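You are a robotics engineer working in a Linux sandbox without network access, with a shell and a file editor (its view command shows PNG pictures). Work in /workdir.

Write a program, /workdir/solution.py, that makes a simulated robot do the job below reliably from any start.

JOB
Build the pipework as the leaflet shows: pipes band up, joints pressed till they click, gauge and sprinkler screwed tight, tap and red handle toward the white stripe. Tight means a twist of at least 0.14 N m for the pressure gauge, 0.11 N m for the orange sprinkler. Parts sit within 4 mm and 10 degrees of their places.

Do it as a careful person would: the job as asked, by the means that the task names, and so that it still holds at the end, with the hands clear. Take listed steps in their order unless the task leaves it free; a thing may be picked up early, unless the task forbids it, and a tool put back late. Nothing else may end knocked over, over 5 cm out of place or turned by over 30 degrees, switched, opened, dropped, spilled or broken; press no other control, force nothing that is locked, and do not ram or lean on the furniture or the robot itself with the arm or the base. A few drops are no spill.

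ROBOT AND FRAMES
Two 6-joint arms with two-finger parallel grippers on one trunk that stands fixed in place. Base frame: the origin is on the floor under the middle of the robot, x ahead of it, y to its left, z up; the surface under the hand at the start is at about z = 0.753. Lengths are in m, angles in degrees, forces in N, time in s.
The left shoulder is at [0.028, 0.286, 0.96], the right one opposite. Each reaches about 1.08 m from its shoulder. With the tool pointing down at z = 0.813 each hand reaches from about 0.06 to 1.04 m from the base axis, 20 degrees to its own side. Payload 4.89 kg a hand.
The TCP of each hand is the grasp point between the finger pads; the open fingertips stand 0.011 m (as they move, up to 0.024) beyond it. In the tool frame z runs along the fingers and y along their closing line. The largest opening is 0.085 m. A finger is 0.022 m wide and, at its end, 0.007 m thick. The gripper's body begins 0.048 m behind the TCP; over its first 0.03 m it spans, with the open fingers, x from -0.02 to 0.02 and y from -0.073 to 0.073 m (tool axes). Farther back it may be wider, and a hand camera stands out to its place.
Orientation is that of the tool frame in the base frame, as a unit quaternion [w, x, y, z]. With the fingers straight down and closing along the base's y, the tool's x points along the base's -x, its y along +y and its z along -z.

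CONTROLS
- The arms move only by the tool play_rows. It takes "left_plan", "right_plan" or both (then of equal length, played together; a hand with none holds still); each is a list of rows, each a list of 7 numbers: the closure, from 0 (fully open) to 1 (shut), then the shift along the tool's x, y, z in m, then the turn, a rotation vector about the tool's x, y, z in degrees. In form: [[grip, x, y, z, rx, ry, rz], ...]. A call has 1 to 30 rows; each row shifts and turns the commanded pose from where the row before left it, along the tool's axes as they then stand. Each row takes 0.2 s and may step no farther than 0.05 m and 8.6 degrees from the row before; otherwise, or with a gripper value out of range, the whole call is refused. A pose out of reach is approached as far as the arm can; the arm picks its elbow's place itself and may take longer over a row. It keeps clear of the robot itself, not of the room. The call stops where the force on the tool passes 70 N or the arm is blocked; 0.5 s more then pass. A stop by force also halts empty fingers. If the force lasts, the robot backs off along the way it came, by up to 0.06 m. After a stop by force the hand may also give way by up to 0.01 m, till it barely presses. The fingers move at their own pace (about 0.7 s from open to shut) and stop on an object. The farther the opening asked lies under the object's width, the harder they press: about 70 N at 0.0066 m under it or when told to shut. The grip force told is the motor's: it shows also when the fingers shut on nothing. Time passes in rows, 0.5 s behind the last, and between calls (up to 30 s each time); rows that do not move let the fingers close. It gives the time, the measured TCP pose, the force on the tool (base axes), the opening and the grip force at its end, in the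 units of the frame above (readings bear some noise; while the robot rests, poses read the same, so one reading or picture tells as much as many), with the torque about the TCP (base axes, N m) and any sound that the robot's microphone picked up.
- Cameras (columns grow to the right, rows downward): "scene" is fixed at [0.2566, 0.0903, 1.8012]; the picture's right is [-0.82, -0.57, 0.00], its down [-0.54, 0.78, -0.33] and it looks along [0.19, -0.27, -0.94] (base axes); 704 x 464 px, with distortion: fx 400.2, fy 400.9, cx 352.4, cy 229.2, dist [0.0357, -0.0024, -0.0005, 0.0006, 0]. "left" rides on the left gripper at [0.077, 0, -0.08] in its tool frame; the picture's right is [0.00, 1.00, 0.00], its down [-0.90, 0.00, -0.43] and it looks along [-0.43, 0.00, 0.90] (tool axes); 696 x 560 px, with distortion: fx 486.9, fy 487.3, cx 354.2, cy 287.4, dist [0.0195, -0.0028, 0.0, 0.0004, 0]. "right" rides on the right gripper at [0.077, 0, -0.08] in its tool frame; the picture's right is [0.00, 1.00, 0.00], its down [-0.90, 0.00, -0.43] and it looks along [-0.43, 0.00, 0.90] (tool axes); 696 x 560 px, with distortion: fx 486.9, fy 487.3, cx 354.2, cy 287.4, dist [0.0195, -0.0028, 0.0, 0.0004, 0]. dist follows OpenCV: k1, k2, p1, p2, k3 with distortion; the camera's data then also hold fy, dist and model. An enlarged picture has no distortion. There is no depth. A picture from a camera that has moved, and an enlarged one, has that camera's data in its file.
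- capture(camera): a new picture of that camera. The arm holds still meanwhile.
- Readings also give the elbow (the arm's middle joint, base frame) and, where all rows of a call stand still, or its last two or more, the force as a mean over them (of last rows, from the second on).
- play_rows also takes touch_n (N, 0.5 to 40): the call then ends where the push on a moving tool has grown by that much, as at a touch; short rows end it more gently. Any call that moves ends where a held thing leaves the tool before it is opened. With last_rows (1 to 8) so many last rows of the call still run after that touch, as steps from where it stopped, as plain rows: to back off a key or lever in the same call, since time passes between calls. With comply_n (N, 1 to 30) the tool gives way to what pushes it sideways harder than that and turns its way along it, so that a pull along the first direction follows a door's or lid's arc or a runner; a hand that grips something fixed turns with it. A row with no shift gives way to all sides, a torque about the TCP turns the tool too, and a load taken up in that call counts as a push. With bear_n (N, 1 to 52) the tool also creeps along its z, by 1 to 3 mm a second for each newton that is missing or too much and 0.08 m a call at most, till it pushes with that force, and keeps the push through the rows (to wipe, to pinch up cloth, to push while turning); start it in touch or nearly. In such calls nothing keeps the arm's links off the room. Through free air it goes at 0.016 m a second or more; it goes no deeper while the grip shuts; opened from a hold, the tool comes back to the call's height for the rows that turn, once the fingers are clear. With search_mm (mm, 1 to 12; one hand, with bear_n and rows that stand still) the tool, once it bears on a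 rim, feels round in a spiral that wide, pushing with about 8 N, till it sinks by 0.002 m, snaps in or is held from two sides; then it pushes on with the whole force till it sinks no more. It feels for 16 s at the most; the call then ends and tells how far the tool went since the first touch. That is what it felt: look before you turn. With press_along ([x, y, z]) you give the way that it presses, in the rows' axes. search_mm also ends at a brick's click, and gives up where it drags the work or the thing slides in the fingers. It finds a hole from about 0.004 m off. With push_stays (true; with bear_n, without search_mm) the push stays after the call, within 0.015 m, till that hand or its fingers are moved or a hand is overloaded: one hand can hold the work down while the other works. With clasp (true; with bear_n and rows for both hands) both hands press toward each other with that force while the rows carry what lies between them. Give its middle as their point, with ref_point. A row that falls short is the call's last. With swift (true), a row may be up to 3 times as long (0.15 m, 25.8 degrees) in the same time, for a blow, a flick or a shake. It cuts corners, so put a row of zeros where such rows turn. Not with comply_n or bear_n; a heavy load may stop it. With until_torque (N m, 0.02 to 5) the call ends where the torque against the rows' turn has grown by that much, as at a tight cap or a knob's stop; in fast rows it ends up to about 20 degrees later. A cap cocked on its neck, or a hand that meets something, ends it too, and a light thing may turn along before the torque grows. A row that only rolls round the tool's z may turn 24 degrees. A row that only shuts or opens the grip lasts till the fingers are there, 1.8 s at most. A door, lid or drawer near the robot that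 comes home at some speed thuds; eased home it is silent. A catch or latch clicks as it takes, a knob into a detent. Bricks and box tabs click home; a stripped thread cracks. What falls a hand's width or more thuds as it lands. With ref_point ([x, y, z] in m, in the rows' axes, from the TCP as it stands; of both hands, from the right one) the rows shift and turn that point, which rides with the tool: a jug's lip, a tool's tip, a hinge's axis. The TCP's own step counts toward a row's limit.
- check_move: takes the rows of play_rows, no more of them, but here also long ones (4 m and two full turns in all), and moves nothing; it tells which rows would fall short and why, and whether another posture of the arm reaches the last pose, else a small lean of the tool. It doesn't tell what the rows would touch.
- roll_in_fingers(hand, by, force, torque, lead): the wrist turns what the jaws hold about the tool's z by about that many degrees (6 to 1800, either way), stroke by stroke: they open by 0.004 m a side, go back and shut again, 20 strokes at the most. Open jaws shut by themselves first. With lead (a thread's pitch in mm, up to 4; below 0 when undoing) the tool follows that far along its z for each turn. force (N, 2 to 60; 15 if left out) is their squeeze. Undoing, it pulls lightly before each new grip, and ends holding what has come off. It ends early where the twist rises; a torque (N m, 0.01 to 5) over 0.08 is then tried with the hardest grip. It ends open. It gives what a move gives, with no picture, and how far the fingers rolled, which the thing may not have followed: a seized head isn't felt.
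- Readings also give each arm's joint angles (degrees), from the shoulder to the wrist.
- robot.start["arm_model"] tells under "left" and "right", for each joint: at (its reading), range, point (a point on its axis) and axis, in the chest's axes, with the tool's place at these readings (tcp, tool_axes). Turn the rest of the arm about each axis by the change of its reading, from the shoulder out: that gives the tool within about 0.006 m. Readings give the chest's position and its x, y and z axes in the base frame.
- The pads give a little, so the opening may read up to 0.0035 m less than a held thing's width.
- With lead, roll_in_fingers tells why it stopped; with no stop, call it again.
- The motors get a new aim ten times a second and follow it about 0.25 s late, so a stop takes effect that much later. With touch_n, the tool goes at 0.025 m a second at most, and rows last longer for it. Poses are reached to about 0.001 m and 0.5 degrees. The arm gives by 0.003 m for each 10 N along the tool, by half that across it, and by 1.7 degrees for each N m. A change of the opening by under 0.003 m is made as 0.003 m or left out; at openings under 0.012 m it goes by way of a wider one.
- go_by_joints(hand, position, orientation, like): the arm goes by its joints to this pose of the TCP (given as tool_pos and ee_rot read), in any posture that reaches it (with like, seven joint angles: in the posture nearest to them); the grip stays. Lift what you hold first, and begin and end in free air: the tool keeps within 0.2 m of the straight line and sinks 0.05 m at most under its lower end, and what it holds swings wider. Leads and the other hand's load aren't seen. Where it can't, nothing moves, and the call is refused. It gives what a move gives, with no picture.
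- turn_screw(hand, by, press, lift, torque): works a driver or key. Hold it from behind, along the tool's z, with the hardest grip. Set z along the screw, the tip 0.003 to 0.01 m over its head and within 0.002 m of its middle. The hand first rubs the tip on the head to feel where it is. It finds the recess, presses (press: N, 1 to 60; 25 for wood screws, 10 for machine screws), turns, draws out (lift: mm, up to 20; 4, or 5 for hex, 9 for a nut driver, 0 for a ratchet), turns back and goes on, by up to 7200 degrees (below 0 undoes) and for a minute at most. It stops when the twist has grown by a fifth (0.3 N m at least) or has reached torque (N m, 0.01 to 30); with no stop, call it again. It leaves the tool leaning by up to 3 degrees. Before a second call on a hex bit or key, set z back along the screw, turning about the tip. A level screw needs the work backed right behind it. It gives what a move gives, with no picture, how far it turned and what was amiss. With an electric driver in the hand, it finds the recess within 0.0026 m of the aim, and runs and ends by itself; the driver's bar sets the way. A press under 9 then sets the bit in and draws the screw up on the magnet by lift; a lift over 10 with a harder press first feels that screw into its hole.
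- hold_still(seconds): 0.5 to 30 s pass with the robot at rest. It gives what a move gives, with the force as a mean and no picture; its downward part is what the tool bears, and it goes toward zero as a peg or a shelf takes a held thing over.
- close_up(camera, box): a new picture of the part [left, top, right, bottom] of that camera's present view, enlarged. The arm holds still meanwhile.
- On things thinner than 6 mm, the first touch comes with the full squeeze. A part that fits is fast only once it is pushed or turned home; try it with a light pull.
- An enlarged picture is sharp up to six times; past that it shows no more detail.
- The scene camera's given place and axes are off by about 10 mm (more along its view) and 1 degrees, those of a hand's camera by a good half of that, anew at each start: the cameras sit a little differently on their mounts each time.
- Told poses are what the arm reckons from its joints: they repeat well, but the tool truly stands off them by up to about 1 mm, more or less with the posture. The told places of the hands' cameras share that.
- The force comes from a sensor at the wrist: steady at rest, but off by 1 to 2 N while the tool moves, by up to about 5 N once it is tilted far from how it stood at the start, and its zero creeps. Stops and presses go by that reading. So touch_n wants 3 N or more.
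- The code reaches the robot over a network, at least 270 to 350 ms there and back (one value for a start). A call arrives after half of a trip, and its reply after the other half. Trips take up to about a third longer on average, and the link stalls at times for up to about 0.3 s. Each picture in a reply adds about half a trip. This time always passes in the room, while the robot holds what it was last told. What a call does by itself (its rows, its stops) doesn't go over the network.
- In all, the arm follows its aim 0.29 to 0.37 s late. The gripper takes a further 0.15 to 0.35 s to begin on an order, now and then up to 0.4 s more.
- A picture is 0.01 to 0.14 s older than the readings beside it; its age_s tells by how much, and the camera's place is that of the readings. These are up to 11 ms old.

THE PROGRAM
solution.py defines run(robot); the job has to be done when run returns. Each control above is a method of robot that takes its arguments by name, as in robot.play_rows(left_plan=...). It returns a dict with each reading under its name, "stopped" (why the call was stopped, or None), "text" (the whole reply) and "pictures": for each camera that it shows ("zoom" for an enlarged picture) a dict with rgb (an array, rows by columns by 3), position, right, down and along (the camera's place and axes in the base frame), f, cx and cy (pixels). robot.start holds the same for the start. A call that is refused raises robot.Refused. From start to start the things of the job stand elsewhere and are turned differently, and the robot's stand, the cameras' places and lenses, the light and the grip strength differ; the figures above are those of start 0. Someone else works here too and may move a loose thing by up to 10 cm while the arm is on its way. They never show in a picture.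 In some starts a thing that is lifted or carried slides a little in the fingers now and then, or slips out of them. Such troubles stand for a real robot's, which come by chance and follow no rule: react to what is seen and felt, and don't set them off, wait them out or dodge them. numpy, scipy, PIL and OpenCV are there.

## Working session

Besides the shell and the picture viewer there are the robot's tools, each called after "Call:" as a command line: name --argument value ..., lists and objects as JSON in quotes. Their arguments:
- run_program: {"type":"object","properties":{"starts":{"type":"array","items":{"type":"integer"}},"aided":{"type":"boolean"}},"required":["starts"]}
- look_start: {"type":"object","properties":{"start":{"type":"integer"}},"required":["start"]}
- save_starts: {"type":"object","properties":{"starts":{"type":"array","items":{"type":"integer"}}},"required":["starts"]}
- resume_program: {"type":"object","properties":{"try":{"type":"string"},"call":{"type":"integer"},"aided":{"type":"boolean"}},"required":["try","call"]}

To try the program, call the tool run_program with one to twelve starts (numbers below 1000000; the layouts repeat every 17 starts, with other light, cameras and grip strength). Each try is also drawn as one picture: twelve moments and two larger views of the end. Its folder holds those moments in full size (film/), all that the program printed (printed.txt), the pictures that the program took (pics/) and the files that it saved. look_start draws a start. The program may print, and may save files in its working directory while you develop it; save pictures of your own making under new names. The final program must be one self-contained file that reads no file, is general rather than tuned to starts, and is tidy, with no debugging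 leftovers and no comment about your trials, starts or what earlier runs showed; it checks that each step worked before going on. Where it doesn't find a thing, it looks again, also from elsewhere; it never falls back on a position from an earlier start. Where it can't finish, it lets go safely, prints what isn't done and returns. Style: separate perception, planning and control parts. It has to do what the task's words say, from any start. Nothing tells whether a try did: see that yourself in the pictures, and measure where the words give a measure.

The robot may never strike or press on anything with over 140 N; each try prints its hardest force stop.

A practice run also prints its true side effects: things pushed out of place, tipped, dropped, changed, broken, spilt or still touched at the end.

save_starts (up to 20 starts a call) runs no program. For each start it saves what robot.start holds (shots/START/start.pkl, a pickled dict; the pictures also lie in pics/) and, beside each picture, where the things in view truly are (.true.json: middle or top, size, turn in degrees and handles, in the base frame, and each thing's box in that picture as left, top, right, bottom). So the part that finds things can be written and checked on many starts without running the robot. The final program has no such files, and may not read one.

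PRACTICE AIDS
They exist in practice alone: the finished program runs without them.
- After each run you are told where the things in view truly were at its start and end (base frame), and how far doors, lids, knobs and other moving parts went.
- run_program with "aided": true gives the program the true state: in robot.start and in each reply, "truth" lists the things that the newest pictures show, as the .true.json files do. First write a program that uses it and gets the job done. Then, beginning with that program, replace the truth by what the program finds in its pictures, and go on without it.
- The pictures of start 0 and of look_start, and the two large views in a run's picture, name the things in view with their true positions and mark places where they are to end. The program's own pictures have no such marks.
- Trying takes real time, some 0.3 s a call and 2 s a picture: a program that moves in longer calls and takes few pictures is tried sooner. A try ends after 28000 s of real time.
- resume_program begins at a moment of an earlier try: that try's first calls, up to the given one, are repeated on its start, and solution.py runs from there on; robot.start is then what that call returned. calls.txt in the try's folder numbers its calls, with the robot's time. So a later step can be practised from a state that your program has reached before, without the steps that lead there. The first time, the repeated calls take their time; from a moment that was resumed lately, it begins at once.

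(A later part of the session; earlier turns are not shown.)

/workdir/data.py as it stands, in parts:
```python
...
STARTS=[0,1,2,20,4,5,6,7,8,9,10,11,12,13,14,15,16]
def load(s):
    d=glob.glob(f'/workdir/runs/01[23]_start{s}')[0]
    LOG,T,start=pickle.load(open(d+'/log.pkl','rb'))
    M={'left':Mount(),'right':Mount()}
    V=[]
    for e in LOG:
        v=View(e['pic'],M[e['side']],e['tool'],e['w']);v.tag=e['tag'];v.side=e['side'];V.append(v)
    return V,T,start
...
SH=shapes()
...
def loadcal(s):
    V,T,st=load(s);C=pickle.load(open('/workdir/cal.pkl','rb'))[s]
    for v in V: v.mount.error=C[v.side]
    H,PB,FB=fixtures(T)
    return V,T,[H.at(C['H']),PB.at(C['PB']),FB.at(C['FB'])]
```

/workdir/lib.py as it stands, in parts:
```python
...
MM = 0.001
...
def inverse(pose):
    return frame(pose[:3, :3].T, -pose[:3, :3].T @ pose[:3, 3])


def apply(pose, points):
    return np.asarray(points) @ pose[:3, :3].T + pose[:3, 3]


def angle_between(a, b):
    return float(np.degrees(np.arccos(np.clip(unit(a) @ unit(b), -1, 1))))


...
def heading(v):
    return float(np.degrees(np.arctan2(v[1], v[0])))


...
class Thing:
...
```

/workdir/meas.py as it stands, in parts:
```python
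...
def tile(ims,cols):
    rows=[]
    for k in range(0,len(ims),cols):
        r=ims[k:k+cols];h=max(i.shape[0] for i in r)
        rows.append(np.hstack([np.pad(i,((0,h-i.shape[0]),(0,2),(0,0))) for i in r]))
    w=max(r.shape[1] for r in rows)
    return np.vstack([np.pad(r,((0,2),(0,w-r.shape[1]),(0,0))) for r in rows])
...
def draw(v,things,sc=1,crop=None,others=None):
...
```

```bash
cd /workdir && cat t1.py t3.py t4.py; ls runs | tail -30; ls start0/pics v | head -80
```

```text
from data import *
import time
C=pickle.load(open('cal.pkl','rb'))
for s in [int(a) for a in __import__("sys").argv[1:]] or STARTS:
    V,T,st=load(s);F=fixtures(T);t0=time.time()
    sv=[v for v in V if v.tag=='survey']
    for sd in ('left','right'): x=[v for v in sv if v.side==sd];x[0].mount.balance(x)
    out=[];line=f'{s} '
    for f in F:
        c,=scan(f,spins(f.shape),grid([0.62,0,0.753],(0.3,0.7),grain(f.shape)),sv,out)
        e=p6(inverse(f.pose)@c.pose);line+=f'{e[[0,1,2,5]].round()} ';out.append(c)
    line+=f'{time.time()-t0:.1f}s'
    for sd,k in (('left',1),('right',2)):
        vs=[v for v in V if v.side==sd and v.tag!='pads']
        a=calibrate([out[0],out[k]],vs);line+=f' {sd} {np.abs(p6(inverse(C[s][sd])@vs[0].mount.error)).reshape(2,3).max(1)} {agreement(a[0],vs):.2f} {agreement(a[1],vs):.2f}'
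    print(line,f'{time.time()-t0:.1f}s')
from data import *
import time,sys
G=pickle.load(open('gt.pkl','rb'))
for s in [int(a) for a in sys.argv[1:]] or STARTS:
    V,T,F=loadcal(s)
    for sd in ('left','right'): x=[v for v in V if v.side==sd and v.tag=='survey'];x[0].mount.balance(x)
    P={n:Thing(n,SH[n],G[s][n]) for n in SH};loose=['orange sprinkler','threaded socket','white reducer']
    known=F+[p for n,p in P.items() if n not in loose]
    line=f'{s:2d} '
    for n,p in P.items():
        if n in loose: continue
        vs=[v for v in V if v.tag==('pipes' if 'pipe' in n and 'cap' not in n else 'fit')][:3]
        oth=[k for k in known if k is not p]
        line+=f'{100*agreement(fit(p,vs,oth),vs,oth):.0f} '
    vs=[v for v in V if v.tag=='fit'][:3]
    t0=time.time()
    for n in loose:
        g=grid(F[2].pose[:3,3],.24,3*MM);b=g+[0,0,.0108];b=b[F[2].distance(b)<.004];g=np.r_[g,b]
        for k in known: g=g[k.distance(g+[0,0,.008])>0]
        cs=[fit(c,vs,known) for c in scan(P[n],resting_turns(SH[n]),g,vs,known,count=6)]
        sc=[agreement(c,vs,known) or 0 for c in cs]
        ok=[np.linalg.norm(c.middle-P[n].middle)<.003 and angle_between(c.axis,P[n].axis)<8 for c in cs]
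        line+='| '+' '.join(f'{100*a:.0f}'+('*' if o else f'({np.linalg.norm(c.middle-P[n].middle)/MM:.0f},{angle_between(c.axis,P[n].axis):.0f},{sum(len(v.outline(c,known)) for v in vs)})') for a,o,c in zip(sc,ok,cs) if o or a>.75*max(sc));known.append(P[n])
    print(line,f'{time.time()-t0:.1f}s')
from data import *
for s in STARTS:
    V,T,F=loadcal(s);B=F[2].pose
    a=unit((F[2].pose[:3,3]-F[1].pose[:3,3])*[1,1,0])
    vs=[v for v in V if v.side=='right' and v.tag in('survey','fit')]
    q,p,n=find_table_edge(vs,B[:3,3],a);q2=find_table_edge(vs,B[:3,3]-.2*a,a)[0]
    print(s,f'{q:.2f} {np.linalg.norm(p-B[:3,3])/MM:.0f} {heading(n)+90:.1f} row {heading(a)+90:.1f} board {heading(B[:3,0])+90:.1f} root gap {(p-[.06,-.42,0])@n:.3f}',end=' | ')
009_start2
010_start2
011_start100
011_start102
011_start103
011_start104
011_start106
011_start107
011_start108
011_start109
011_start110
011_start111
011_start112
012_start0
012_start1
012_start2
012_start20
012_start4
012_start5
012_start6
012_start7
012_start8
013_start10
013_start11
013_start12
013_start13
013_start14
013_start15
013_start16
013_start9
start0/pics:
000_left.json
000_left.png
000_right.json
000_right.png
000_scene.json
000_scene.png

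v:
a.jpg
a.png
sc0.jpg
sc8.jpg
```

View /workdir/start0/pics/000_scene.png

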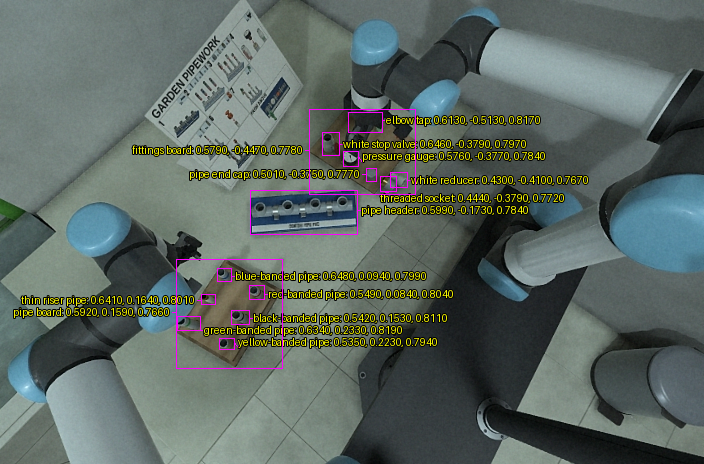

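```bash
cd /workdir && export OMP_NUM_THREADS=1 && cat > q1.py <<'E'
from data import *
G=pickle.load(open('gt.pkl','rb'));C=pickle.load(open('cal.pkl','rb'))
for s in STARTS:
    c=C[s];f=lambda P:f'({P[0,3]:.2f},{P[1,3]:.2f},{heading(P[:3,0]):4.0f})'
    line=f"{s:2d} H{f(c['H'])} PB{f(c['PB'])} FB{f(c['FB'])} "
    for n in ['threaded socket','white reducer','orange sprinkler']:
        t=Thing(n,SH[n],G[s][n]);m=apply(inverse(c['FB']),t.middle)/MM
        line+=f'| {m[0]:4.0f} {m[1]:4.0f} {m[2]:2.0f} t{angle_between(t.axis,Z):3.0f} h{heading(t.axis):4.0f}'
    print(line)
V,T,st=load(0)
print(st.keys()); print(st['text'][:1500]); print(T['threaded socket'])
E
python3 q1.py
```

```text
 0 H(0.60,-0.17,-141) PB(0.59,0.16, -84) FB(0.58,-0.45, -91) |  -64 -137 21 t 72 h   8|  -34 -150 14 t 96 h  -3|   95  -71 30 t  0 h -13
 1 H(0.66,0.10, -87) PB(0.54,0.40, -91) FB(0.75,-0.18, -75) |   10   14 26 t 91 h  90|   86  -56 25 t 95 h -65|   20 -144 15 t 92 h-172
 2 H(0.48,0.06,  78) PB(0.47,0.37, -65) FB(0.56,-0.25, -82) |    0   76 29 t  2 h 150|  -13  -58 25 t 95 h  75|   92  -67 30 t  0 h  52
20 H(0.52,-0.05, 119) PB(0.54,0.24, -90) FB(0.53,-0.36, -95) |   -2   65 26 t 90 h -81|  -16 -162 14 t 95 h-119|   69  -85 30 t  0 h -63
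 4 H(0.62,-0.09,  50) PB(0.62,0.22, -90) FB(0.64,-0.39, -95) |   92  -90 27 t 92 h 119|   41 -178 14 t 96 h -71|  -45 -138 20 t  1 h-140
 5 H(0.60,0.06,  95) PB(0.64,0.38, -71) FB(0.70,-0.23, -89) |    8   84 26 t 89 h -12|   -5 -107 25 t 96 h  94|   39  -61 30 t  1 h  32
 6 H(0.70,-0.10, -33) PB(0.65,0.24, -83) FB(0.71,-0.39, -87) |   -0   75 30 t  1 h 140|  103  -65 25 t 97 h  37|   36 -138 20 t  1 h-148
 7 H(0.67,-0.06, 142) PB(0.62,0.27, -75) FB(0.73,-0.33, -83) |   -0   75 30 t  1 h 149|   53 -163 15 t 95 h -74|  -39 -139 24 t 25 h-168
 8 H(0.68,-0.20, -46) PB(0.70,0.10,-118) FB(0.64,-0.48,-104) |  -13   79 26 t 90 h   6|    4   19 25 t 97 h 147|   36  -78 30 t  1 h -21
 9 H(0.57,0.14, -61) PB(0.48,0.47, -75) FB(0.65,-0.15, -78) |   -5   58 26 t 89 h-119|    2  -58 25 t 95 h -44|   77 -117 30 t  0 h 170
10 H(0.58,0.15, 176) PB(0.47,0.40, -78) FB(0.62,-0.15, -78) |  -15   66 27 t 91 h  97|  138  -13 14 t 95 h-103|   36 -168 15 t 90 h 173
11 H(0.63,0.10, 153) PB(0.53,0.39, -71) FB(0.67,-0.20, -78) |   -5 -139 19 t 72 h  28|   -2  -79 25 t 97 h 126|   58 -169 15 t 91 h-171
12 H(0.63,0.03,  14) PB(0.52,0.28, -75) FB(0.67,-0.25, -81) |   14   66 27 t 90 h-150|   66  -91 25 t 98 h  80|  -12 -136 19 t  0 h-140
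13 H(0.65,0.17,  -6) PB(0.60,0.41, -84) FB(0.71,-0.12, -80) |  -25  -86 27 t 89 h-177|   59  -91 25 t 96 h-140|    4  -14 31 t  0 h -96
14 H(0.66,0.04,  14) PB(0.62,0.34, -74) FB(0.64,-0.19, -82) |  100  -62 26 t 90 h-127|  -12   20 24 t 96 h  83|   74 -173 15 t 91 h-172
15 H(0.61,0.13, 172) PB(0.53,0.44, -57) FB(0.68,-0.14, -76) |  -10   82 26 t 90 h  13|  -15   39 24 t 97 h-169|  -41 -174 14 t 92 h-159
16 H(0.65,0.10,-138) PB(0.56,0.40, -94) FB(0.66,-0.24, -86) |  -40 -136 15 t 89 h -80|   50 -182 15 t 95 h -97|   -8    2 30 t  0 h -95
dict_keys(['stopped', 'text', 't', 'left_tool_pos', 'left_ee_rot', 'left_force', 'left_wrist_torque', 'left_width', 'left_finger_force', 'left_joint angles', 'left_elbow', 'right_tool_pos', 'right_ee_rot', 'right_force', 'right_wrist_torque', 'right_width', 'right_finger_force', 'right_joint angles', 'right_elbow', 'chest position', 'chest axes', 'truth', 'pictures', 'arm_model'])
t: 0.0
left_tool_pos: [0.6412, 0.1462, 1.0143]
left_ee_rot: [0.001, 0.0, 1.0, 0.0]
left_force: [0.0, 0.0, 0.0]
left_wrist_torque: [0.0, 0.0, 0.0]
left_width: 0.0853
left_finger_force: 0.2
left_joint angles: [13.2, 20.6, 0.0, 84.5, 105.1, 90.0, 13.2]
left_elbow: [0.2041, 0.3789, 1.3579]
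right_tool_pos: [0.4968, -0.33, 1.0294]
right_ee_rot: [-0.001, 0.0, 1.0, 0.0]
right_force: [0.0, 0.0, 0.0]
right_wrist_torque: [0.0, 0.0, 0.0]
right_width: 0.0853
right_finger_force: 0.0
right_joint angles: [-5.8, -6.8, 0.0, 113.2, 106.3, 90.0, -5.9]
right_elbow: [0.0111, -0.408, 1.3821]
chest position: [-0.0001, -0.0001, 0.96]
chest axes: [[1.0, 0.0001, 0.0], [-0.0001, 1.0, 0.0], [0.0, 0.0, 1.0]]
{'name': 'threaded socket', 'centre': [0.444, -0.379, 0.772], 'size': [0.031, 0.03, 0.038], 'yaw': 97.0, 'tilt': 71, 'foot_top_z': [0.751, 0.793]}
```

```bash
cd /workdir && export OMP_NUM_THREADS=1 && cat > q1.py <<'E'
from data import *
ims=[]
for s in (15,8,0,10):
    V,T,F=loadcal(s);v=[v for v in V if v.tag=='fit'][2]
    ims.append(cv2.resize(draw(v,[]),None,fx=.72,fy=.72))
cv2.imwrite('v/a.jpg',tile(ims,2))
E
python3 q1.py
```

```text
(no output)
```

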